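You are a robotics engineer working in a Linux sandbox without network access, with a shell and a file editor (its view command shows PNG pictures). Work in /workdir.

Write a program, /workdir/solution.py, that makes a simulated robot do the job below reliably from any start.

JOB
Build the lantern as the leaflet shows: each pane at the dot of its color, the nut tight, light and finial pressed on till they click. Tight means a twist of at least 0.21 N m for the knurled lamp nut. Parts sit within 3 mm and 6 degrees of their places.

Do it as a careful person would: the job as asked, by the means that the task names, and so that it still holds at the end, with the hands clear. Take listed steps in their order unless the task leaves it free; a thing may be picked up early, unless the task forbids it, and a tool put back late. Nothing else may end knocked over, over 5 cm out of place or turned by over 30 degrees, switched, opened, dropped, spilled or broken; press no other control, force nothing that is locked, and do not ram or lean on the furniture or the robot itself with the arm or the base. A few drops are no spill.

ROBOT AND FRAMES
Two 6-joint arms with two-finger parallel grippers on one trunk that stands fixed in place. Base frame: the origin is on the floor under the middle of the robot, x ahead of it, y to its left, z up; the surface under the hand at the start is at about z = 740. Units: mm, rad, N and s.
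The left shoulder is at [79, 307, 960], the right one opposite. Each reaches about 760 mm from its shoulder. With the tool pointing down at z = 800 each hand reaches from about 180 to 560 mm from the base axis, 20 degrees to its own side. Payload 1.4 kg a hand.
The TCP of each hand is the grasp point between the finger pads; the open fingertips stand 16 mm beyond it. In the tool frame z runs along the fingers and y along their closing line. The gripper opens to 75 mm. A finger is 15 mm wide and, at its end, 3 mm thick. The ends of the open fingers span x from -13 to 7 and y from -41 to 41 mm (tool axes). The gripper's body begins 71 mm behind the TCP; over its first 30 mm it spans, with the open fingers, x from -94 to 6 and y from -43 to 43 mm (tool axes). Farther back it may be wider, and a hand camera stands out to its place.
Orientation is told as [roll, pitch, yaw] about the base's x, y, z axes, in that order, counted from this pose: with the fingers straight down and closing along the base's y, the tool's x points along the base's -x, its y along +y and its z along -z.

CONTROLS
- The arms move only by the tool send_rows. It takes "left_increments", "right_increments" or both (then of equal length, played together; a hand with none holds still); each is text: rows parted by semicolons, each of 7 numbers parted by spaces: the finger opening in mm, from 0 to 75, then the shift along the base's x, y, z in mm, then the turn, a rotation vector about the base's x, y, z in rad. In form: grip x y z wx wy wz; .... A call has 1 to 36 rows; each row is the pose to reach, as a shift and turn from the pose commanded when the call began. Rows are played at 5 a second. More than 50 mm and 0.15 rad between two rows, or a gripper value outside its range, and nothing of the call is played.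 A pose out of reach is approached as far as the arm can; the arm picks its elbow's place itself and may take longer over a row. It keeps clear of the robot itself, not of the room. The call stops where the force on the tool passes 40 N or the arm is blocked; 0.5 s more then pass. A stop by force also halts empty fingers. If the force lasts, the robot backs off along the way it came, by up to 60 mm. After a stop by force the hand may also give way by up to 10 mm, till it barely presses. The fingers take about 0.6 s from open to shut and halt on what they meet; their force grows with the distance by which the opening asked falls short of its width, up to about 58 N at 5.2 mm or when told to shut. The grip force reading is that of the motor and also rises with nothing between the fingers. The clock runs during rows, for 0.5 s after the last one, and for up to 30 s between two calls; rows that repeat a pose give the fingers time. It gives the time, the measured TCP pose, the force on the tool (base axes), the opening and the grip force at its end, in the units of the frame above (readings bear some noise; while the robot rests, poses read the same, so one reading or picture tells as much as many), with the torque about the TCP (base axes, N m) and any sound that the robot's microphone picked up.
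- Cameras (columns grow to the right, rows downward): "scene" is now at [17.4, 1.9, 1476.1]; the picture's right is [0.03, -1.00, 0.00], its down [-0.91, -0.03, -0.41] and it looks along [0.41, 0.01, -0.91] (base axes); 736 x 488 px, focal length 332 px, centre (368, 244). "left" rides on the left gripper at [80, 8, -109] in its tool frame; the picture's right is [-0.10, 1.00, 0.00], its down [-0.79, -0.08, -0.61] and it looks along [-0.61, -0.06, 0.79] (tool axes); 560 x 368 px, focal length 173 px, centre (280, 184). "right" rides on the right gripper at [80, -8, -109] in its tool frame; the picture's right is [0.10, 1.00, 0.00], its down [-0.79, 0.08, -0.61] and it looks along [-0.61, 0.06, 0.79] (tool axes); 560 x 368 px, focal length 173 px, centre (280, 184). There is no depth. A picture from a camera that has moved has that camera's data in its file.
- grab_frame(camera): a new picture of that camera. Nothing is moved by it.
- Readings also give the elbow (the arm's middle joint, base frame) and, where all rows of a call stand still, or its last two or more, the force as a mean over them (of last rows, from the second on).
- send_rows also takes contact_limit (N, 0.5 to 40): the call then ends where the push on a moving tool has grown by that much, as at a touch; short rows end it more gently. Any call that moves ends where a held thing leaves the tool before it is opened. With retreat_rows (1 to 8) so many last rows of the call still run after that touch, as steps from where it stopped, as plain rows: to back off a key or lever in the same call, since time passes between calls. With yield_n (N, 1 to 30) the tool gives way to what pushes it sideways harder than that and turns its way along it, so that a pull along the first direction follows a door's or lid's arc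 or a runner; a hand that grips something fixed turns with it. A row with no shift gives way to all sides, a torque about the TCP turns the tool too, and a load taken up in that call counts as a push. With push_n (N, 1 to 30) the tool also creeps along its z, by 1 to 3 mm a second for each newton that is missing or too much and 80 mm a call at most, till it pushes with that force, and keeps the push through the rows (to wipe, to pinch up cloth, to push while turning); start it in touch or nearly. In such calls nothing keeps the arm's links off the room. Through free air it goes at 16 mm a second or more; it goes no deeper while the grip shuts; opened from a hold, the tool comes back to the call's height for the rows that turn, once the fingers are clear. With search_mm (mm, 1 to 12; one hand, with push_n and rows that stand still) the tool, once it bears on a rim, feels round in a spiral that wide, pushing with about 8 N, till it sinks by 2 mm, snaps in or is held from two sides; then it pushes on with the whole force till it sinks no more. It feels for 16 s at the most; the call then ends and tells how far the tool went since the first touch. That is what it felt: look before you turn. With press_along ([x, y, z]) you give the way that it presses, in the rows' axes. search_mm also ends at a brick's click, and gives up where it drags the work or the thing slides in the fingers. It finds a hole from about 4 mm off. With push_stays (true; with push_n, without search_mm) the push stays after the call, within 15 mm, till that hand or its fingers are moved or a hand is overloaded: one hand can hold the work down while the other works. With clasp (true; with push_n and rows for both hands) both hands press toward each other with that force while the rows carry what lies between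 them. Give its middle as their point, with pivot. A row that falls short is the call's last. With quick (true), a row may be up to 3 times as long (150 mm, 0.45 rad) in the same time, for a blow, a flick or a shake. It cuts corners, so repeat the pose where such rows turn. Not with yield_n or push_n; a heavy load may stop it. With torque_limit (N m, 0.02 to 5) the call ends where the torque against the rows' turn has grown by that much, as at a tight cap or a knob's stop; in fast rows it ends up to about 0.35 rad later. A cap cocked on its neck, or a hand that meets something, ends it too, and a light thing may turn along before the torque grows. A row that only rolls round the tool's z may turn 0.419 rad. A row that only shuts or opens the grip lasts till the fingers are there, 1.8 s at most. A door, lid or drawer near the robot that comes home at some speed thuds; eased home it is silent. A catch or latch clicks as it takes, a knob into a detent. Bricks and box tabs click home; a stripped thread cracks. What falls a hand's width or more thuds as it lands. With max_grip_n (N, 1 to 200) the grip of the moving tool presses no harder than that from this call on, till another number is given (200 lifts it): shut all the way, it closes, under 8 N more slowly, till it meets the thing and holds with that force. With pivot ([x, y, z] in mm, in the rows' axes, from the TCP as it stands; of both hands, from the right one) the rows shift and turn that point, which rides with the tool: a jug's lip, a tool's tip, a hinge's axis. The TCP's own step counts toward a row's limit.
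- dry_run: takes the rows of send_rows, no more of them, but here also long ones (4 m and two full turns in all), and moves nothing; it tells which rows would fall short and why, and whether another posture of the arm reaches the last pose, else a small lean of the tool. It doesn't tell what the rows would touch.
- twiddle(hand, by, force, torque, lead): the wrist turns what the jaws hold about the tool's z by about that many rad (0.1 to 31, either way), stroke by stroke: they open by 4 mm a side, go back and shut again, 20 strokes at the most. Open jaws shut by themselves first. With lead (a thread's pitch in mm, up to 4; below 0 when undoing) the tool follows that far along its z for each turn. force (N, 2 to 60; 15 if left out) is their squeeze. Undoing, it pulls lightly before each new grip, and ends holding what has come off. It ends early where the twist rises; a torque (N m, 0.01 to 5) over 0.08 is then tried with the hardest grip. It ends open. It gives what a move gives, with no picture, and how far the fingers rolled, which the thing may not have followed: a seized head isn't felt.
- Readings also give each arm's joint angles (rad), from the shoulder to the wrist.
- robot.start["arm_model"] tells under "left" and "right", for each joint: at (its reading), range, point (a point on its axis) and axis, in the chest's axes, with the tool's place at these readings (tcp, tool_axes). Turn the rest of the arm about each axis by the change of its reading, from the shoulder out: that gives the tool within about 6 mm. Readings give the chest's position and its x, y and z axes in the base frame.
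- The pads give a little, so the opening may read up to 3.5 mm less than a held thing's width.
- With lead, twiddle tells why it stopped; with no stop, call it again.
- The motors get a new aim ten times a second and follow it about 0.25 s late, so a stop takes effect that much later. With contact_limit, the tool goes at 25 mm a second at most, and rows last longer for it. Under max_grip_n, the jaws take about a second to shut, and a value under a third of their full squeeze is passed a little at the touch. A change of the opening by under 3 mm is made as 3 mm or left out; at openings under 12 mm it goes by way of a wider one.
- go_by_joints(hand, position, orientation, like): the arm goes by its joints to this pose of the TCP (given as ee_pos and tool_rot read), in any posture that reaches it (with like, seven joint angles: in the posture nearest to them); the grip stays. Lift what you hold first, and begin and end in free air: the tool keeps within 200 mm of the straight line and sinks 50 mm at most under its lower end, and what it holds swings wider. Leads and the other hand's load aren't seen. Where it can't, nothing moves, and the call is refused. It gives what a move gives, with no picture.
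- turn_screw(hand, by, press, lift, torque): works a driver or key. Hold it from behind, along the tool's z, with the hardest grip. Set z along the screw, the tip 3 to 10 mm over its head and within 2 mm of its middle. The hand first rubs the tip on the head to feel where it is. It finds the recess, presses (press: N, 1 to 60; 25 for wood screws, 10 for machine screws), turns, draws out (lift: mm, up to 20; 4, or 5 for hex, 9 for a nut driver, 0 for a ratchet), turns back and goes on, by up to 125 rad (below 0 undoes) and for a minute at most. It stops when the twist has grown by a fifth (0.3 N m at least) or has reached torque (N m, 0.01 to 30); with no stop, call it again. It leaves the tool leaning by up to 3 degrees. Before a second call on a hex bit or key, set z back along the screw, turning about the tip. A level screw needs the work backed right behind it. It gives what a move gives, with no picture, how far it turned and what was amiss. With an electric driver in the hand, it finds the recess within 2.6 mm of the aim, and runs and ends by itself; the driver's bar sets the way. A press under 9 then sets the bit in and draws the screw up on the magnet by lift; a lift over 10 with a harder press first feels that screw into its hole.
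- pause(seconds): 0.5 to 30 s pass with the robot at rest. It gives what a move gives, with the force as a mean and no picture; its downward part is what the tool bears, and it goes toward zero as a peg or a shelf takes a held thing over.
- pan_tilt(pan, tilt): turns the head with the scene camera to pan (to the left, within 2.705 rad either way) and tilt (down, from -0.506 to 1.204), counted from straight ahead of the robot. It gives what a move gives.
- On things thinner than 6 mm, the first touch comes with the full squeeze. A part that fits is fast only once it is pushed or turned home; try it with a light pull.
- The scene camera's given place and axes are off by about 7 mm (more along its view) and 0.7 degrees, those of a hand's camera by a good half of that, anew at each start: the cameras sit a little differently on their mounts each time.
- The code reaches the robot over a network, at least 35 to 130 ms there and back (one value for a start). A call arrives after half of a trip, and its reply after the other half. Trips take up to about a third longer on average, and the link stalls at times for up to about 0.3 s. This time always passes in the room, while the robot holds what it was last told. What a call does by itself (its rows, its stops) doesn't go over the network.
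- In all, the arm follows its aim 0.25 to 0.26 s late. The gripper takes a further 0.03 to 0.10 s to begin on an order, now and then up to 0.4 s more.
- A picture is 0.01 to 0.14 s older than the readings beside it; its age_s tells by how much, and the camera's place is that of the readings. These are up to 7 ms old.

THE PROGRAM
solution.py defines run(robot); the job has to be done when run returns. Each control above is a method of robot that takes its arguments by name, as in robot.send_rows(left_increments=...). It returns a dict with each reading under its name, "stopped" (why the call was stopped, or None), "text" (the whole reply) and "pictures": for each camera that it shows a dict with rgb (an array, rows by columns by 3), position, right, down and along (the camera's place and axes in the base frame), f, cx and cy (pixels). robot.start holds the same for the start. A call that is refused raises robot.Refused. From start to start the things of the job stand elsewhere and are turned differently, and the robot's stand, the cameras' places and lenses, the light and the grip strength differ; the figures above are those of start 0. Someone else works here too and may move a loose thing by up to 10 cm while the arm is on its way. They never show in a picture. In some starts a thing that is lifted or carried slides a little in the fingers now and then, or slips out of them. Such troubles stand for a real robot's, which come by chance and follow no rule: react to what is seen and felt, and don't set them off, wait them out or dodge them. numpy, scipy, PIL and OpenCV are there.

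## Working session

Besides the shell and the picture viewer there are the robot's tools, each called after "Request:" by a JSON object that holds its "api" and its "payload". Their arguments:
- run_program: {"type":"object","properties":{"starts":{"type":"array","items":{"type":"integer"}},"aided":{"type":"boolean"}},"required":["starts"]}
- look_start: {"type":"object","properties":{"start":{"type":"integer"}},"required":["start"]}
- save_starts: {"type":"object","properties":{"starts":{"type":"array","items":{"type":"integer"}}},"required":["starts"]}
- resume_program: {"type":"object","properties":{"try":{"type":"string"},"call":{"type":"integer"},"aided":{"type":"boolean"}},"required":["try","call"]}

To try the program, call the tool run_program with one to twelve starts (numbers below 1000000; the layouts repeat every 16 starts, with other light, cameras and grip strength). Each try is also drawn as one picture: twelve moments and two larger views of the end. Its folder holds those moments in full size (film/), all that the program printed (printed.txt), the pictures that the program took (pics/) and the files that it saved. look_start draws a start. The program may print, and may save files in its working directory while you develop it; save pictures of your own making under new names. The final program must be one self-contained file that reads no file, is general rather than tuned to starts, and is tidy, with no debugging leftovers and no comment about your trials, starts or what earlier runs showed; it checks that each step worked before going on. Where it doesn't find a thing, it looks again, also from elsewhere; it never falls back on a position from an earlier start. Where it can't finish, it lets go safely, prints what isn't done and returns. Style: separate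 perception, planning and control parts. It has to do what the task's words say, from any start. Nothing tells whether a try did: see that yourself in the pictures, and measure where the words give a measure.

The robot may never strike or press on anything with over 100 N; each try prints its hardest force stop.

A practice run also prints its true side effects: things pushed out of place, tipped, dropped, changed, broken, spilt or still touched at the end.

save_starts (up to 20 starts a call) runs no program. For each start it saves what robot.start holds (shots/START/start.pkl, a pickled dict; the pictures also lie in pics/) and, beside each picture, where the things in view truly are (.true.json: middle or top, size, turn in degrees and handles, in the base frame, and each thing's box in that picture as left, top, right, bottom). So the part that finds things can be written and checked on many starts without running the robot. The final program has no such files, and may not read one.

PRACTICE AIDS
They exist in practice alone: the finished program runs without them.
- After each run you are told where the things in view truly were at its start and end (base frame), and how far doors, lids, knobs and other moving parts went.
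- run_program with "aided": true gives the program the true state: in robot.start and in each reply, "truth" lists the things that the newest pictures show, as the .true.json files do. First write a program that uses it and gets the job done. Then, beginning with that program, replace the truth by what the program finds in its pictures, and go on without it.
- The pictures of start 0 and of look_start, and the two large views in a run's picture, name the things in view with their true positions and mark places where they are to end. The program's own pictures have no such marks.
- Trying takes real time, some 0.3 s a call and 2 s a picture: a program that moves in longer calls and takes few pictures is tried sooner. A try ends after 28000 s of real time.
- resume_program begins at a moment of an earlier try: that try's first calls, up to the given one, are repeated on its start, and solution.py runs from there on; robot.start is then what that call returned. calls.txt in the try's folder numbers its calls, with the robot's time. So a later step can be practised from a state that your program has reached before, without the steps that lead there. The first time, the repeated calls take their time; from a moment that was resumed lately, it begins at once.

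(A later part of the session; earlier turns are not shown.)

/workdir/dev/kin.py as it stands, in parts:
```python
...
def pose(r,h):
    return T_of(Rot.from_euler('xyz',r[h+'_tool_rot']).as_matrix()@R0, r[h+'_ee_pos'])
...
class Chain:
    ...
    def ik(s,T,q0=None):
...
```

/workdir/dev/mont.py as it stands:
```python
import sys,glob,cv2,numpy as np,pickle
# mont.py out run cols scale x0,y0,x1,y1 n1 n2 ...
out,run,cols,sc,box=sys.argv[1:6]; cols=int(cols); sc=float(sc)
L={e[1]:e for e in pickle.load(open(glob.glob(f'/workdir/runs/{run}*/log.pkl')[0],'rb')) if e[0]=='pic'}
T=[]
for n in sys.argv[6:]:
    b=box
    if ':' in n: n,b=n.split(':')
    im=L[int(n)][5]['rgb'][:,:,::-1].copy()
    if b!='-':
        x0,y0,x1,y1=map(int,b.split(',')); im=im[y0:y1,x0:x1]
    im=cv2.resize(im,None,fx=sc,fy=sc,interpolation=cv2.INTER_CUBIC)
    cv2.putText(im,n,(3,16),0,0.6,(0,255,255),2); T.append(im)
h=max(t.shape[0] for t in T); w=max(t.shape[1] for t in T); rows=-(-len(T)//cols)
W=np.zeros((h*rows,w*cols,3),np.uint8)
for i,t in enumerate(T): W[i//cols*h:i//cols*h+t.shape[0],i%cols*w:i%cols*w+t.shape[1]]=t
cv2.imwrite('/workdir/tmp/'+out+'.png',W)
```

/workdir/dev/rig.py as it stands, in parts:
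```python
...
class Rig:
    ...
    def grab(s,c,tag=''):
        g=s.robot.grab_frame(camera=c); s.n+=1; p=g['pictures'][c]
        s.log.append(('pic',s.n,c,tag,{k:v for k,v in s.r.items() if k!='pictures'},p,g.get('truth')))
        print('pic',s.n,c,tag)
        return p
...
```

Request:
{"api": "run_program", "payload": {"starts": [3,0,5,8,1,14], "aided": true}}

```text
start 3: the program ran to its end; ended at 88 s after 97 calls; force stops 0; side effects: none; picture: runs/004_start3/film.png
truly, at the start (base frame, mm): diffuser tube middle [256.0, 72.0, 770.0], turned 62.0 degrees; lantern post middle [456.0, 362.0, 807.0], turned -78.0 degrees; lantern post middle [466.0, 316.0, 807.0], turned -78.0 degrees; lantern post middle [476.0, 269.0, 807.0], turned -78.0 degrees; lantern post middle [503.0, 373.0, 807.0], turned -78.0 degrees; lantern post middle [513.0, 326.0, 807.0], turned -78.0 degrees; lantern post middle [523.0, 279.0, 807.0], turned -78.0 degrees; red resin pane middle [533.0, -238.0, 793.0], turned 20.0 degrees; orange resin pane middle [498.0, -142.0, 793.0], turned 20.0 degrees; yellow resin pane middle [555.0, -303.0, 793.0], turned 20.0 degrees; green resin pane middle [521.0, -206.0, 793.0], turned 20.0 degrees; blue resin pane middle [544.0, -270.0, 793.0], turned 20.0 degrees; purple resin pane middle [510.0, -174.0, 793.0], turned 20.0 degrees; lantern roof middle [307.0, 418.0, 751.0], turned 118.0 degrees; roof cap middle [329.0, -203.0, 745.0], turned 118.0 degrees; resin bead middle [264.0, 162.0, 749.0], turned -143.0 degrees
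truly, at the end (base frame, mm): diffuser tube middle [256.0, 72.0, 770.0], turned 62.0 degrees; lantern post middle [456.0, 362.0, 807.0], turned -78.0 degrees; lantern post middle [466.0, 316.0, 807.0], turned -78.0 degrees; lantern post middle [476.0, 269.0, 807.0], turned -78.0 degrees; lantern post middle [503.0, 373.0, 807.0], turned -78.0 degrees; lantern post middle [513.0, 326.0, 807.0], turned -78.0 degrees; lantern post middle [523.0, 279.0, 807.0], turned -78.0 degrees; red resin pane middle [533.0, -238.0, 793.0], turned 20.0 degrees; orange resin pane middle [498.0, -142.0, 793.0], turned 20.0 degrees; yellow resin pane middle [555.0, -303.0, 793.0], turned 20.0 degrees; green resin pane middle [521.0, -206.0, 793.0], turned 20.0 degrees; blue resin pane middle [544.0, -270.0, 793.0], turned 20.0 degrees; purple resin pane middle [510.0, -174.0, 793.0], turned 20.0 degrees; lantern roof middle [307.0, 418.0, 751.0], turned 118.0 degrees; roof cap middle [329.0, -203.0, 745.0], turned 118.0 degrees; resin bead middle [264.0, 162.0, 749.0], turned -143.0 degrees
t 99.42465806007385 88.3

start 0: the program ran to its end; ended at 41 s after 46 calls; force stops 0; side effects: none; picture: runs/004_start0/film.png
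truly, at the start (base frame, mm): diffuser tube middle [516.0, -374.0, 770.0], turned 14.0 degrees; lantern post middle [415.0, 251.0, 807.0], turned -75.0 degrees; lantern post middle [427.0, 204.0, 807.0], turned -75.0 degrees; lantern post middle [439.0, 158.0, 807.0], turned -75.0 degrees; lantern post middle [461.0, 263.0, 807.0], turned -75.0 degrees; lantern post middle [473.0, 217.0, 807.0], turned -75.0 degrees; lantern post middle [486.0, 170.0, 807.0], turned -75.0 degrees; red resin pane middle [437.0, -234.0, 793.0], turned 12.0 degrees; orange resin pane middle [416.0, -134.0, 793.0], turned 12.0 degrees; yellow resin pane middle [452.0, -300.0, 793.0], turned 12.0 degrees; green resin pane middle [430.0, -200.0, 793.0], turned 12.0 degrees; blue resin pane middle [445.0, -267.0, 793.0], turned 12.0 degrees; purple resin pane middle [423.0, -167.0, 793.0], turned 12.0 degrees; lantern roof middle [257.0, 257.0, 751.0], turned -31.0 degrees; roof cap middle [239.0, -102.0, 745.0], turned -145.0 degrees; resin bead middle [402.0, -376.0, 749.0], turned -157.0 degrees
truly, at the end (base frame, mm): diffuser tube middle [516.0, -374.0, 770.0], turned 14.0 degrees; lantern post middle [415.0, 251.0, 807.0], turned -75.0 degrees; lantern post middle [427.0, 204.0, 807.0], turned -75.0 degrees; lantern post middle [439.0, 158.0, 807.0], turned -75.0 degrees; lantern post middle [461.0, 263.0, 807.0], turned -75.0 degrees; lantern post middle [473.0, 217.0, 807.0], turned -75.0 degrees; lantern post middle [486.0, 170.0, 807.0], turned -75.0 degrees; red resin pane middle [437.0, -234.0, 793.0], turned 12.0 degrees; orange resin pane middle [416.0, -134.0, 793.0], turned 12.0 degrees; yellow resin pane middle [452.0, -300.0, 793.0], turned 12.0 degrees; green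 resin pane middle [430.0, -200.0, 793.0], turned 12.0 degrees; blue resin pane middle [445.0, -267.0, 793.0], turned 12.0 degrees; purple resin pane middle [423.0, -167.0, 793.0], turned 12.0 degrees; lantern roof middle [257.0, 257.0, 751.0], turned -31.0 degrees; roof cap middle [239.0, -102.0, 745.0], turned -145.0 degrees; resin bead middle [402.0, -376.0, 749.0], turned -157.0 degrees
pic 4 left grip
pic 6 left grip
pic 8 left grip
pic 9 scene grip
pic 13 left grip
pic 15 left grip
pic 17 left grip
pic 18 scene grip
unreachable right [ 330.  -20. 1010.] [0.821 0.602 0.905 1.542 1.611 0.001] True
pic 22 left grip
pic 24 left grip
pic 26 left grip
pic 27 scene grip
unreachable right [ 317.5  -32.5 1005. ] [ 0.869  0.573  0.984  1.585  1.571 -0.571] True
pic 31 left grip
pic 33 left grip
pic 35 left grip
pic 36 scene grip
unreachable right [ 309.412  -40.588 1001.765] [0.745 0.518 1.083 1.541 1.571 0.509] True
pic 40 left grip
pic 42 left grip
pic 44 left grip
pic 45 scene grip
t 60.64441895484924 40.8

start 5: the program ran to its end; ended at 167 s after 170 calls; force stops 0; side effects: none; picture: runs/004_start5/film.png
truly, at the start (base frame, mm): diffuser tube middle [574.0, -101.0, 770.0], turned -59.0 degrees; lantern post middle [541.0, 192.0, 807.0], turned -88.0 degrees; lantern post middle [543.0, 144.0, 807.0], turned -88.0 degrees; lantern post middle [545.0, 96.0, 807.0], turned -88.0 degrees; lantern post middle [588.0, 194.0, 807.0], turned -88.0 degrees; lantern post middle [590.0, 146.0, 807.0], turned -88.0 degrees; lantern post middle [592.0, 98.0, 807.0], turned -88.0 degrees; red resin pane middle [520.0, -265.0, 793.0], turned 4.0 degrees; orange resin pane middle [514.0, -163.0, 793.0], turned 4.0 degrees; yellow resin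 pane middle [525.0, -333.0, 793.0], turned 4.0 degrees; green resin pane middle [518.0, -231.0, 793.0], turned 4.0 degrees; blue resin pane middle [523.0, -299.0, 793.0], turned 4.0 degrees; purple resin pane middle [516.0, -197.0, 793.0], turned 4.0 degrees; lantern roof middle [342.0, 292.0, 751.0], turned 21.0 degrees; roof cap middle [282.0, -360.0, 745.0], turned -90.0 degrees; resin bead middle [291.0, -141.0, 749.0], turned -10.0 degrees
truly, at the end (base frame, mm): diffuser tube middle [574.0, -101.0, 770.0], turned -59.0 degrees; lantern post middle [590.0, 146.0, 807.0], turned -88.0 degrees; lantern post middle [592.0, 98.0, 807.0], turned -88.0 degrees; red resin pane middle [520.0, -265.0, 793.0], turned 4.0 degrees; orange resin pane middle [514.0, -163.0, 793.0], turned 4.0 degrees; yellow resin pane middle [525.0, -333.0, 793.0], turned 4.0 degrees; green resin pane middle [518.0, -231.0, 793.0], turned 4.0 degrees; blue resin pane middle [523.0, -299.0, 793.0], turned 4.0 degrees; purple resin pane middle [516.0, -197.0, 793.0], turned 4.0 degrees; lantern roof middle [342.0, 292.0, 751.0], turned 21.0 degrees; roof cap middle [282.0, -360.0, 745.0], turned -90.0 degrees; resin bead middle [291.0, -141.0, 749.0], turned -10.0 degrees; lantern light middle [423.0, -148.0, 751.0], turned -56.0 degrees; knurled lamp nut middle [260.0, -6.0, 745.0], turned 40.0 degrees; brass finial middle [281.0, -273.0, 749.0], turned -174.0 degrees; lantern base middle [415.0, 10.0, 836.0], turned -90.0 degrees
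pic 4 right cal
pic 6 right cal
pic 8 right cal
pic 10 right cal
pic 12 right cal
pic 14 right cal
pic 17 right cal
pic 19 right cal
pic 21 right cal
pic 23 right cal
pic 25 right cal
pic 27 right cal
pic 30 right cal
pic 32 right cal
pic 34 right cal
pic 36 right cal
pic 38 right cal
pic 40 right cal
pic 43 right cal
pic 45 right cal
pic 47 right cal
pic 49 right cal
pic 51 right cal
pic 53 right cal
pic 56 right cal
pic 58 right cal
pic 60 right cal
pic 62 right cal
pic 64 right cal
pic 66 right cal
pic 69 right cal
pic 71 right cal
pic 73 right cal
pic 75 right cal
pic 77 right cal
pic 79 right cal
pic 82 right cal
pic 84 right cal
pic 89 left cal
pic 91 left cal
pic 93 left cal
pic 95 left cal
pic 97 left cal
pic 99 left cal
pic 102 left cal
pic 104 left cal
pic 106 left cal
pic 108 left cal
pic 110 left cal
pic 112 left cal
pic 115 left cal
pic 117 left cal
pic 119 left cal
pic 121 left cal
pic 123 left cal
pic 125 left cal
pic 128 left cal
pic 130 left cal
pic 132 left cal
pic 134 left cal
pic 136 left cal
pic 138 left cal
pic 141 left cal
pic 143 left cal
pic 145 left cal
pic 147 left cal
pic 149 left cal
pic 151 left cal
pic 154 left cal
pic 156 left cal
pic 158 left cal
pic 160 left cal
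pic 162 left cal
pic 164 left cal
pic 167 left cal
pic 169 left cal
t 261.4048545360565 166.7

start 8: the program ran to its end; ended at 174 s after 170 calls; force stops 0; side effects: none; picture: runs/004_start8/film.png
truly, at the start (base frame, mm): diffuser tube middle [262.0, -131.0, 770.0], turned -43.0 degrees; lantern post middle [524.0, 339.0, 807.0], turned -103.0 degrees; lantern post middle [513.0, 292.0, 807.0], turned -103.0 degrees; lantern post middle [502.0, 245.0, 807.0], turned -103.0 degrees; lantern post middle [571.0, 328.0, 807.0], turned -103.0 degrees; lantern post middle [560.0, 281.0, 807.0], turned -103.0 degrees; lantern post middle [549.0, 234.0, 807.0], turned -103.0 degrees; red resin pane middle [441.0, -237.0, 793.0], turned 2.0 degrees; orange resin pane middle [438.0, -135.0, 793.0], turned 2.0 degrees; yellow resin pane middle [443.0, -305.0, 793.0], turned 2.0 degrees; green resin pane middle [440.0, -203.0, 793.0], turned 2.0 degrees; blue resin pane middle [442.0, -271.0, 793.0], turned 2.0 degrees; purple resin pane middle [439.0, -169.0, 793.0], turned 2.0 degrees; lantern roof middle [331.0, 303.0, 751.0], turned -128.0 degrees; roof cap middle [627.0, -200.0, 745.0], turned -39.0 degrees; resin bead middle [292.0, 124.0, 749.0], turned 146.0 degrees
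truly, at the end (base frame, mm): diffuser tube middle [262.0, -131.0, 770.0], turned -43.0 degrees; lantern post middle [524.0, 339.0, 807.0], turned -103.0 degrees; lantern post middle [513.0, 292.0, 807.0], turned -103.0 degrees; lantern post middle [502.0, 245.0, 807.0], turned -103.0 degrees; lantern post middle [571.0, 328.0, 807.0], turned -103.0 degrees; lantern post middle [560.0, 281.0, 807.0], turned -103.0 degrees; lantern post middle [549.0, 234.0, 807.0], turned -103.0 degrees; red resin pane middle [441.0, -237.0, 793.0], turned 2.0 degrees; orange resin pane middle [438.0, -135.0, 793.0], turned 2.0 degrees; yellow resin pane middle [443.0, -305.0, 793.0], turned 2.0 degrees; green resin pane middle [440.0, -203.0, 793.0], turned 2.0 degrees; blue resin pane middle [442.0, -271.0, 793.0], turned 2.0 degrees; purple resin pane middle [439.0, -169.0, 793.0], turned 2.0 degrees; lantern roof middle [331.0, 303.0, 751.0], turned -128.0 degrees; roof cap middle [627.0, -200.0, 745.0], turned -39.0 degrees; resin bead middle [292.0, 124.0, 749.0], turned 146.0 degrees
pic 4 right cal
pic 6 right cal
pic 8 right cal
pic 10 right cal
pic 12 right cal
pic 14 right cal
pic 17 right cal
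pic 19 right cal
pic 21 right cal
pic 23 right cal
pic 25 right cal
pic 27 right cal
pic 30 right cal
pic 32 right cal
pic 34 right cal
pic 36 right cal
pic 38 right cal
pic 40 right cal
pic 43 right cal
pic 45 right cal
pic 47 right cal
pic 49 right cal
pic 51 right cal
pic 53 right cal
pic 56 right cal
pic 58 right cal
pic 60 right cal
pic 62 right cal
pic 64 right cal
pic 66 right cal
pic 69 right cal
pic 71 right cal
pic 73 right cal
pic 75 right cal
pic 77 right cal
pic 79 right cal
pic 82 right cal
pic 84 right cal
pic 89 left cal
pic 91 left cal
pic 93 left cal
pic 95 left cal
pic 97 left cal
pic 99 left cal
pic 102 left cal
pic 104 left cal
pic 106 left cal
pic 108 left cal
pic 110 left cal
pic 112 left cal
pic 115 left cal
pic 117 left cal
pic 119 left cal
pic 121 left cal
pic 123 left cal
pic 125 left cal
pic 128 left cal
pic 130 left cal
pic 132 left cal
pic 134 left cal
pic 136 left cal
pic 138 left cal
pic 141 left cal
pic 143 left cal
pic 145 left cal
pic 147 left cal
pic 149 left cal
pic 151 left cal
pic 154 left cal
pic 156 left cal
pic 158 left cal
pic 160 left cal
pic 162 left cal
pic 164 left cal
pic 167 left cal
pic 169 left cal
t 268.8506369590759 174.1

start 1: the program ran to its end; ended at 167 s after 169 calls; force stops 0; side effects: none; picture: runs/004_start1/film.png
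truly, at the start (base frame, mm): diffuser tube middle [473.0, -449.0, 770.0], turned -84.0 degrees; lantern post middle [475.0, 232.0, 807.0], turned -87.0 degrees; lantern post middle [478.0, 184.0, 807.0], turned -87.0 degrees; lantern post middle [481.0, 136.0, 807.0], turned -87.0 degrees; lantern post middle [523.0, 235.0, 807.0], turned -87.0 degrees; lantern post middle [526.0, 187.0, 807.0], turned -87.0 degrees; lantern post middle [529.0, 139.0, 807.0], turned -87.0 degrees; red resin pane middle [483.0, -275.0, 793.0], turned 0.0 degrees; orange resin pane middle [482.0, -173.0, 793.0], turned 0.0 degrees; yellow resin pane middle [483.0, -343.0, 793.0], turned 0.0 degrees; green resin pane middle [483.0, -241.0, 793.0], turned 0.0 degrees; blue resin pane middle [483.0, -309.0, 793.0], turned 0.0 degrees; purple resin pane middle [482.0, -207.0, 793.0], turned 0.0 degrees; lantern roof middle [329.0, 199.0, 751.0], turned -18.0 degrees; roof cap middle [586.0, -361.0, 745.0], turned 127.0 degrees; resin bead middle [277.0, -59.0, 749.0], turned 76.0 degrees
truly, at the end (base frame, mm): diffuser tube middle [473.0, -449.0, 770.0], turned -84.0 degrees; lantern post middle [481.0, 136.0, 807.0], turned -87.0 degrees; lantern post middle [523.0, 235.0, 807.0], turned -87.0 degrees; red resin pane middle [483.0, -275.0, 793.0], turned 0.0 degrees; orange resin pane middle [482.0, -173.0, 793.0], turned 0.0 degrees; yellow resin pane middle [483.0, -343.0, 793.0], turned 0.0 degrees; green resin pane middle [483.0, -241.0, 793.0], turned 0.0 degrees; blue resin pane middle [483.0, -309.0, 793.0], turned 0.0 degrees; purple resin pane middle [482.0, -207.0, 793.0], turned 0.0 degrees; lantern roof middle [329.0, 199.0, 751.0], turned -18.0 degrees; roof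 cap middle [586.0, -361.0, 745.0], turned 127.0 degrees; resin bead middle [277.0, -59.0, 749.0], turned 76.0 degrees; lantern light middle [332.0, -192.0, 751.0], turned -12.0 degrees; knurled lamp nut middle [259.0, -167.0, 745.0], turned -13.0 degrees; brass finial middle [337.0, -265.0, 749.0], turned 80.0 degrees; lantern base middle [415.0, -40.0, 836.0], turned -90.0 degrees
pic 4 right cal
pic 6 right cal
pic 8 right cal
pic 10 right cal
unreachable right [358.403 134.163 847.153] [1.085 1.365 0.177 1.5   2.155 0.998] False
pic 11 right cal
pic 13 right cal
pic 16 right cal
pic 18 right cal
pic 20 right cal
pic 22 right cal
pic 24 right cal
pic 26 right cal
pic 29 right cal
pic 31 right cal
pic 33 right cal
pic 35 right cal
pic 37 right cal
pic 39 right cal
pic 42 right cal
pic 44 right cal
pic 46 right cal
pic 48 right cal
pic 50 right cal
pic 52 right cal
pic 55 right cal
pic 57 right cal
pic 59 right cal
pic 61 right cal
pic 63 right cal
pic 65 right cal
pic 68 right cal
pic 70 right cal
pic 72 right cal
pic 74 right cal
pic 76 right cal
pic 78 right cal
pic 81 right cal
pic 83 right cal
pic 88 left cal
pic 90 left cal
pic 92 left cal
pic 94 left cal
pic 96 left cal
pic 98 left cal
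pic 101 left cal
pic 103 left cal
pic 105 left cal
pic 107 left cal
pic 109 left cal
pic 111 left cal
pic 114 left cal
pic 116 left cal
pic 118 left cal
pic 120 left cal
pic 122 left cal
pic 124 left cal
pic 127 left cal
pic 129 left cal
pic 131 left cal
pic 133 left cal
pic 135 left cal
pic 137 left cal
pic 140 left cal
pic 142 left cal
pic 144 left cal
pic 146 left cal
pic 148 left cal
pic 150 left cal
pic 153 left cal
pic 155 left cal
pic 157 left cal
pic 159 left cal
pic 161 left cal
pic 163 left cal
pic 166 left cal
pic 168 left cal
t 260.4463884830475 166.8

start 14: the program ran to its end; ended at 159 s after 170 calls; force stops 0; side effects: none; picture: runs/004_start14/film.png
truly, at the start (base frame, mm): diffuser tube middle [232.0, -269.0, 770.0], turned 32.0 degrees; lantern post middle [496.0, 345.0, 807.0], turned -97.0 degrees; lantern post middle [490.0, 297.0, 807.0], turned -97.0 degrees; lantern post middle [484.0, 249.0, 807.0], turned -97.0 degrees; lantern post middle [544.0, 339.0, 807.0], turned -97.0 degrees; lantern post middle [538.0, 291.0, 807.0], turned -97.0 degrees; lantern post middle [532.0, 243.0, 807.0], turned -97.0 degrees; red resin pane middle [538.0, -188.0, 793.0], turned -10.0 degrees; orange resin pane middle [556.0, -87.0, 793.0], turned -10.0 degrees; yellow resin pane middle [526.0, -255.0, 793.0], turned -10.0 degrees; green resin pane middle [544.0, -154.0, 793.0], turned -10.0 degrees; blue resin pane middle [532.0, -221.0, 793.0], turned -10.0 degrees; purple resin pane middle [550.0, -121.0, 793.0], turned -10.0 degrees; lantern roof middle [335.0, 391.0, 751.0], turned -15.0 degrees; roof cap middle [317.0, -363.0, 745.0], turned -87.0 degrees; resin bead middle [242.0, 204.0, 749.0], turned -29.0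 degrees
truly, at the end (base frame, mm): diffuser tube middle [232.0, -269.0, 770.0], turned 32.0 degrees; red resin pane middle [538.0, -188.0, 793.0], turned -10.0 degrees; orange resin pane middle [556.0, -87.0, 793.0], turned -10.0 degrees; yellow resin pane middle [526.0, -255.0, 793.0], turned -10.0 degrees; green resin pane middle [544.0, -154.0, 793.0], turned -10.0 degrees; blue resin pane middle [532.0, -221.0, 793.0], turned -10.0 degrees; purple resin pane middle [550.0, -121.0, 793.0], turned -10.0 degrees; lantern roof middle [335.0, 391.0, 751.0], turned -15.0 degrees; roof cap middle [317.0, -363.0, 745.0], turned -87.0 degrees; resin bead middle [242.0, 204.0, 749.0], turned -29.0 degrees; lantern light middle [435.0, -91.0, 751.0], turned 164.0 degrees; knurled lamp nut middle [302.0, -108.0, 745.0], turned -59.0 degrees; brass finial middle [444.0, -229.0, 749.0], turned 108.0 degrees; lantern base middle [415.0, 60.0, 836.0], turned -90.0 degrees; pane holder middle [541.0, -171.0, 752.0], turned -100.0 degrees; post holder middle [514.0, 294.0, 752.0], turned -97.0 degrees
pic 4 right cal
pic 6 right cal
pic 8 right cal
pic 10 right cal
pic 12 right cal
pic 14 right cal
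pic 17 right cal
pic 19 right cal
pic 21 right cal
pic 23 right cal
pic 25 right cal
pic 27 right cal
pic 30 right cal
pic 32 right cal
pic 34 right cal
pic 36 right cal
pic 38 right cal
pic 40 right cal
pic 43 right cal
pic 45 right cal
pic 47 right cal
pic 49 right cal
pic 51 right cal
pic 53 right cal
pic 56 right cal
pic 58 right cal
pic 60 right cal
pic 62 right cal
pic 64 right cal
pic 66 right cal
pic 69 right cal
pic 71 right cal
pic 73 right cal
pic 75 right cal
pic 77 right cal
pic 79 right cal
pic 82 right cal
pic 84 right cal
pic 89 left cal
pic 91 left cal
pic 93 left cal
pic 95 left cal
pic 97 left cal
pic 99 left cal
pic 102 left cal
pic 104 left cal
pic 106 left cal
pic 108 left cal
pic 110 left cal
pic 112 left cal
pic 115 left cal
pic 117 left cal
pic 119 left cal
pic 121 left cal
pic 123 left cal
pic 125 left cal
pic 128 left cal
pic 130 left cal
pic 132 left cal
pic 134 left cal
pic 136 left cal
pic 138 left cal
pic 141 left cal
pic 143 left cal
pic 145 left cal
pic 147 left cal
pic 149 left cal
pic 151 left cal
pic 154 left cal
pic 156 left cal
pic 158 left cal
pic 160 left cal
pic 162 left cal
pic 164 left cal
pic 167 left cal
pic 169 left cal
t 232.97175407409668 159.0
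```

```bash
cd /workdir; sed -i "s/        print('pic',s.n,c,tag)/        pass/" dev/rig.py
cat > tmp/an1.py <<'EOF'
import sys; sys.path.insert(0,'dev')
from rig import *
S={}
for s in (0,5,8,1,14):
    for e in pickle.load(open(f'runs/004_start{s}/log.pkl','rb')):
        if e[0]=='pic' and e[6]:
            for t in e[6]: S.setdefault(t['name'],{k:v for k,v in t.items() if k!='box'})
for k,v in S.items():
    if 'pane' not in k or 'holder' in k: print(v)
d=pickle.load(open('shots/3/start.pkl','rb')); ch=Chain(d,'right')
L=pickle.load(open('runs/004_start3/log.pkl','rb'))
q=ch.at
for i,e in enumerate(L[:60]):
    if e[0]!='move': continue
    r=e[4]; qc,_=ch.ik(e[3],q); q,_=ch.ik(pose(r,'right'),q)
    print(e[1],np.round(qc*1000).astype(int),np.round((q-qc)*1000,1),np.round(np.array(r['right_ee_pos'])-e[3][:3,3],1),r['right_wrist_force'])
EOF
python3 tmp/an1.py
```

```text
{'name': 'diffuser tube', 'centre': [516.0, -374.0, 770.0], 'size': [38.0, 38.0, 60.0], 'yaw': 14.0, 'tilt': 0, 'foot_top_z': [740.0, 800.0]}
{'name': 'lantern post', 'centre': [415.0, 251.0, 807.0], 'size': [19.0, 22.0, 120.0], 'yaw': -75.0, 'tilt': 0, 'foot_top_z': [747.0, 867.0]}
{'name': 'lantern roof', 'centre': [257.0, 257.0, 751.0], 'size': [176.0, 152.0, 22.0], 'yaw': -31.0, 'tilt': 0, 'foot_top_z': [740.0, 762.0]}
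{'name': 'roof cap', 'centre': [239.0, -102.0, 745.0], 'size': [40.0, 40.0, 10.0], 'yaw': -145.0, 'tilt': 0, 'foot_top_z': [740.0, 750.0]}
{'name': 'resin bead', 'centre': [402.0, -376.0, 749.0], 'size': [24.0, 24.0, 18.0], 'yaw': -157.0, 'tilt': 0, 'foot_top_z': [740.0, 758.0]}
1 [ 203  132 1762  899 1571    0] [  0.2   7.5  -4.3  16.1 -13.7 -19.6] [-3.   0.9 -1.8] [-4.8, -0.6, -1.6]
2 [ 203  132 1762  899 1571    0] [ 3.  10.  -8.   9.1 -4.3 -6.6] [-0.4  1.4 -1.3] [-5.9, -0.6, -1.9]
3 [ 203  132 1762  899 1571    0] [ 2.9  8.5 -6.   6.6 -4.4 -6.7] [-0.3  1.4 -1.3] [-5.1, -0.7, -1.6]
4 [ 203  132 1762  899 1571    0] [ 2.9  8.5 -6.4  7.  -4.4 -6.7] [-0.3  1.4 -1.2] [-5.8, -1.9, -2.1]
5 [ 203  135 1758  899 1571    0] [ 2.7  4.8 -4.2  6.5 -3.4 -6.8] [-0.7  1.1 -0.6] [-5.4, -0.4, -2.1]
6 [ 202  139 1754  900 1570   -1] [ 3.9  3.2 -2.9  4.8 -3.  -5.7] [-0.7  1.5 -0.4] [-6.7, -0.6, -2.7]
7 [ 201  143 1749  900 1570   -2] [ 3.6  3.4 -4.4  6.  -2.5 -4.1] [-0.6  1.4 -0.1] [-6.2, -1.1, -2.3]
8 [ 200  150 1741  902 1570   -3] [ 3.4 -0.7 -0.9  4.7 -3.9 -5.2] [-1.2  1.4  0.3] [-6.9, -0.8, -2.0]
9 [ 198  161 1728  903 1569   -4] [ 1.3  0.9 -3.5  2.6 -3.2 -3.4] [0.1 0.9 0.6] [-6.6, -0.7, -2.8]
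10 [ 196  176 1710  906 1568   -6] [ 2.   0.  -2.8 -2.2 -2.4 -0.9] [1.  1.3 0.9] [-6.7, -1.1, -2.8]
11 [ 197  169 1719  905 1569   -5] [ 0.7  7.9 -9.3  1.5 -2.8 -2.1] [1.9 1.  0. ] [4.8, 1.1, 0.1]
12 [ 198  161 1728  903 1569   -4] [ 0.3 10.6 -7.9  1.4 -2.9 -2.5] [ 1.6  0.8 -1.3] [6.6, 0.7, 1.9]
13 [ 200  154 1736  902 1570   -3] [-0.4  9.8 -7.4  2.7 -3.1 -3.1] [ 1.2  0.5 -1.2] [6.4, 0.9, 1.8]
14 [ 201  147 1745  901 1570   -2] [  0.8  11.  -10.3   6.4  -3.7  -4.9] [ 1.   0.9 -0.9] [7.3, 1.3, 1.5]
15 [ 202  139 1754  900 1570   -1] [ 2.  10.6 -8.8  7.3 -4.  -5.6] [ 0.3  1.2 -1.2] [7.0, 0.8, 2.2]
16 [ 203  132 1762  899 1571    0] [ 0.1  8.9 -7.2  7.4 -4.6 -7.4] [ 0.   0.5 -1.1] [7.4, 1.1, 2.8]
17 [ 205  121 1775  897 1571    2] [ 0.9 10.8 -9.4  8.7 -4.4 -6.6] [ 0.2  0.8 -1.1] [6.7, 0.2, 1.2]
18 [ 207  110 1787  896 1572    4] [-1.6 11.1 -9.1 12.  -5.2 -9. ] [-0.5 -0.2 -1.4] [6.6, 1.1, 2.0]
19 [ 203  132 1762  899 1571    0] [ 1.2  2.1 -2.   6.9 -4.3 -6.3] [-1.3  0.6 -0.4] [-5.2, -1.3, -1.3]
20 [ 206  133 1761  899 1572    3] [ 1.6  1.8 -2.7  8.  -4.2 -6. ] [-1.4  0.7 -0.1] [-1.5, -1.4, -1.9]
21 [ 209  133 1760  899 1573    6] [ 1.5  1.8 -3.7  6.9 -4.9 -8. ] [-0.9  0.8  0.2] [-5.4, -1.4, -1.5]
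22 [ 212  134 1759  899 1574    9] [ 2.   2.3 -5.   7.8 -4.7 -7.5] [-0.8  1.   0.4] [-5.4, -2.2, -2.4]
23 [ 218  136 1758  899 1576   14] [ 2.5  1.7 -4.4  5.8 -3.9 -5.1] [-0.5  1.2  0.5] [-6.9, -2.5, -3.1]
24 [ 227  138 1755  900 1579   22] [ 2.4  0.2 -2.   4.7 -3.9 -5.2] [-0.9  1.1  0.3] [-3.1, -2.3, -0.2]
25 [ 238  142 1751  900 1583   33] [ 2.7  0.5 -2.6  5.1 -5.6 -6.8] [-0.9  1.4  0.4] [-6.7, -2.3, -2.0]
26 [ 233  140 1753  900 1581   28] [ 4.3  2.3 -5.5  6.2 -2.3 -0.6] [-0.5  1.8  0.6] [-1.3, -0.9, -0.3]
27 [ 227  138 1755  900 1579   22] [ 5.9  4.6 -8.5  7.  -0.4  4.7] [0.  2.4 0.7] [-2.7, -0.2, -0.9]
28 [ 221  137 1757  900 1577   17] [ 3.7  3.7 -7.3  5.7  0.6  7.3] [0.2 1.6 0.7] [4.0, 2.5, 1.6]
29 [ 215  135 1758  899 1575   11] [  4.4   7.7 -11.9   8.3   3.5   9.9] [0.8 1.6 0.6] [3.6, 1.8, 1.9]
30 [ 209  133 1760  899 1573    6] [  4.3   7.9 -10.3   7.5   3.5   9.7] [0.6 1.5 0.1] [5.0, 1.4, 2.9]
31 [ 203  132 1762  899 1571    0] [ 2.7  6.9 -8.7  6.9  5.   8.3] [0.5 0.6 0. ] [5.9, 1.1, 0.6]
32 [ 194  130 1765  898 1568   -8] [ 3.9  9.1 -8.6  8.6  8.4  9.4] [ 0.1  0.4 -0.8] [7.2, 2.6, 0.9]
33 [ 185  127 1767  898 1565  -17] [  4.3  11.2 -10.6   8.4  10.6   9.7] [ 0.7  0.3 -0.9] [5.7, 2.7, 1.5]
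34 [ 203  132 1762  899 1571    0] [ 1.8  4.5 -3.8  6.4  5.9 -5.8] [-0.4 -0.7 -0.6] [0.8, -0.1, -0.6]
35 [ 203  131 1758  903 1571    0] [ 2.1  5.2 -0.7  2.5  6.  -5.5] [-0.3 -0.6 -1.6] [0.5, 0.5, -1.1]
36 [ 203  131 1755  907 1571    0] [ 1.6  7.4 -3.6  1.3  3.9 -6. ] [ 0.7 -0.2 -1.4] [-1.3, -0.3, -1.9]
37 [ 203  131 1751  911 1571    0] [ 3.1  5.6 -0.6 -4.   5.3 -4.6] [ 1.1  0.2 -1.5] [-2.1, -1.2, -3.3]
38 [ 203  130 1744  918 1571    0] [ 1.1  6.3  1.  -6.3  4.7 -6.4] [ 1.4 -0.4 -2.1] [-1.4, -0.1, -3.6]
39 [ 203  130 1733  930 1571    0] [ 3.   7.8 -4.4 -4.4  5.3 -4.7] [ 2.2  0.4 -1.1] [-2.2, -1.0, -2.7]
40 [ 203  129 1717  946 1571    0] [ 2.2  9.7 -3.4 -4.2  5.  -5.4] [ 2.   0.1 -2. ] [-0.1, -0.5, -2.8]
41 [ 203  129 1725  938 1571    0] [ 0.9  7.9 -9.   6.1  5.3 -4.8] [ 1.  -0.6 -0.2] [5.3, 0.7, 1.3]
42 [ 203  130 1733  930 1571    0] [  1.9   7.6 -10.2  12.7   5.   -5.7] [-0.3 -0.5  0. ] [5.4, 0.5, 2.2]
43 [ 203  130 1740  922 1571    0] [ 2.4  6.2 -6.2 12.   5.2 -5.2] [-1.2 -0.5 -0.7] [5.8, 0.9, 2.3]
44 [ 203  131 1747  915 1571    0] [ 2.7  4.6 -6.3 13.8  5.3 -5. ] [-1.6 -0.5 -0.2] [5.8, 1.0, 2.3]
45 [ 203  131 1755  907 1571    0] [  3.    4.5 -10.6  16.2   5.3  -4.7] [-1.1 -0.3  1. ] [2.9, 0.0, 2.0]
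46 [ 203  132 1762  899 1571    0] [ 2.1  4.  -8.1 14.1  5.1 -5.5] [-1.2 -0.6  0.5] [4.8, 0.3, 1.8]
47 [ 203  133 1773  887 1571    0] [ 0.7  3.5 -7.6 14.1  5.3 -4.9] [-1.2 -1.1  0.5] [3.3, 1.0, 1.3]
48 [ 203  134 1783  875 1571    0] [ 0.7  2.5 -7.1 13.6  5.3 -4.9] [-1.2 -1.1  0.7] [1.2, 0.0, 1.7]
49 [ 203  132 1762  899 1571    0] [ 1.7  5.1 -2.3 -4.8  4.9 -5.8] [ 1.8 -0.1 -0.8] [-2.8, -1.3, -3.0]
50 [ 195  111 1765  890 1562  -24] [ 4.7  6.2 -5.8  8.8 12.6 10.2] [-0.6 -0.1 -0.7] [5.9, 2.6, 2.6]
52 [ 265  205 1708  865 1656   32] [  0.1  -6.9  12.8   2.7 -20.  -12.3] [-4.6  1.7 -1.7] [-4.6, -1.3, -2.5]
53 [ 241  -10 1966  819 1629   36] [ -0.8   7.5  -6.1  17.8  12.4 -10.1] [-2.  -3.3 -1. ] [2.7, 2.2, 1.1]
54 [ 213  126 1784  836 1512   15] [  0.4 -11.6  17.4 -17.5  20.9   6.7] [ 0.3 -3.  -0.6] [-5.9, 0.0, -2.2]
55 [ 223  174 1745  860 1621   -8] [ -1.2 -10.7  12.5 -14.9 -23.5  12.5] [-0.6  4.   0.4] [-6.1, -2.5, -2.3]
56 [ 187   79 1826  893 1532  -22] [  8.8   8.5 -13.1  -3.   26.9  15.3] [ 4.2 -0.1  1.2] [5.1, 1.4, 1.4]
58 [ 165   27 1860  834 1471  -82] [ 8.4 -0.4 -0.9 18.8 22.3 21.8] [-4.3 -0.7 -0.8] [4.7, 0.9, 1.5]
59 [ 221  285 1555 1028 1546  -76] [  2.1 -12.   14.  -37.5 -16.4   7.7] [4.5 5.  1.4] [-3.1, -1.4, -1.3]
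60 [ 268  261 1591  955 1637   10] [  1.5   3.7  -4.   20.9 -26.2 -16.7] [-4.9  3.  -1.1] [5.9, 2.0, 2.1]
```

```bash
cd /workdir; python3 dev/mont.py a 004_start0 3 1 - 4 6 8 13 15 17 22 24 26 31 33 35;  python3 dev/mont.py b 004_start0 3 2 240,100,500,330 9 18 27 36 45
```

```text
(no output)
```

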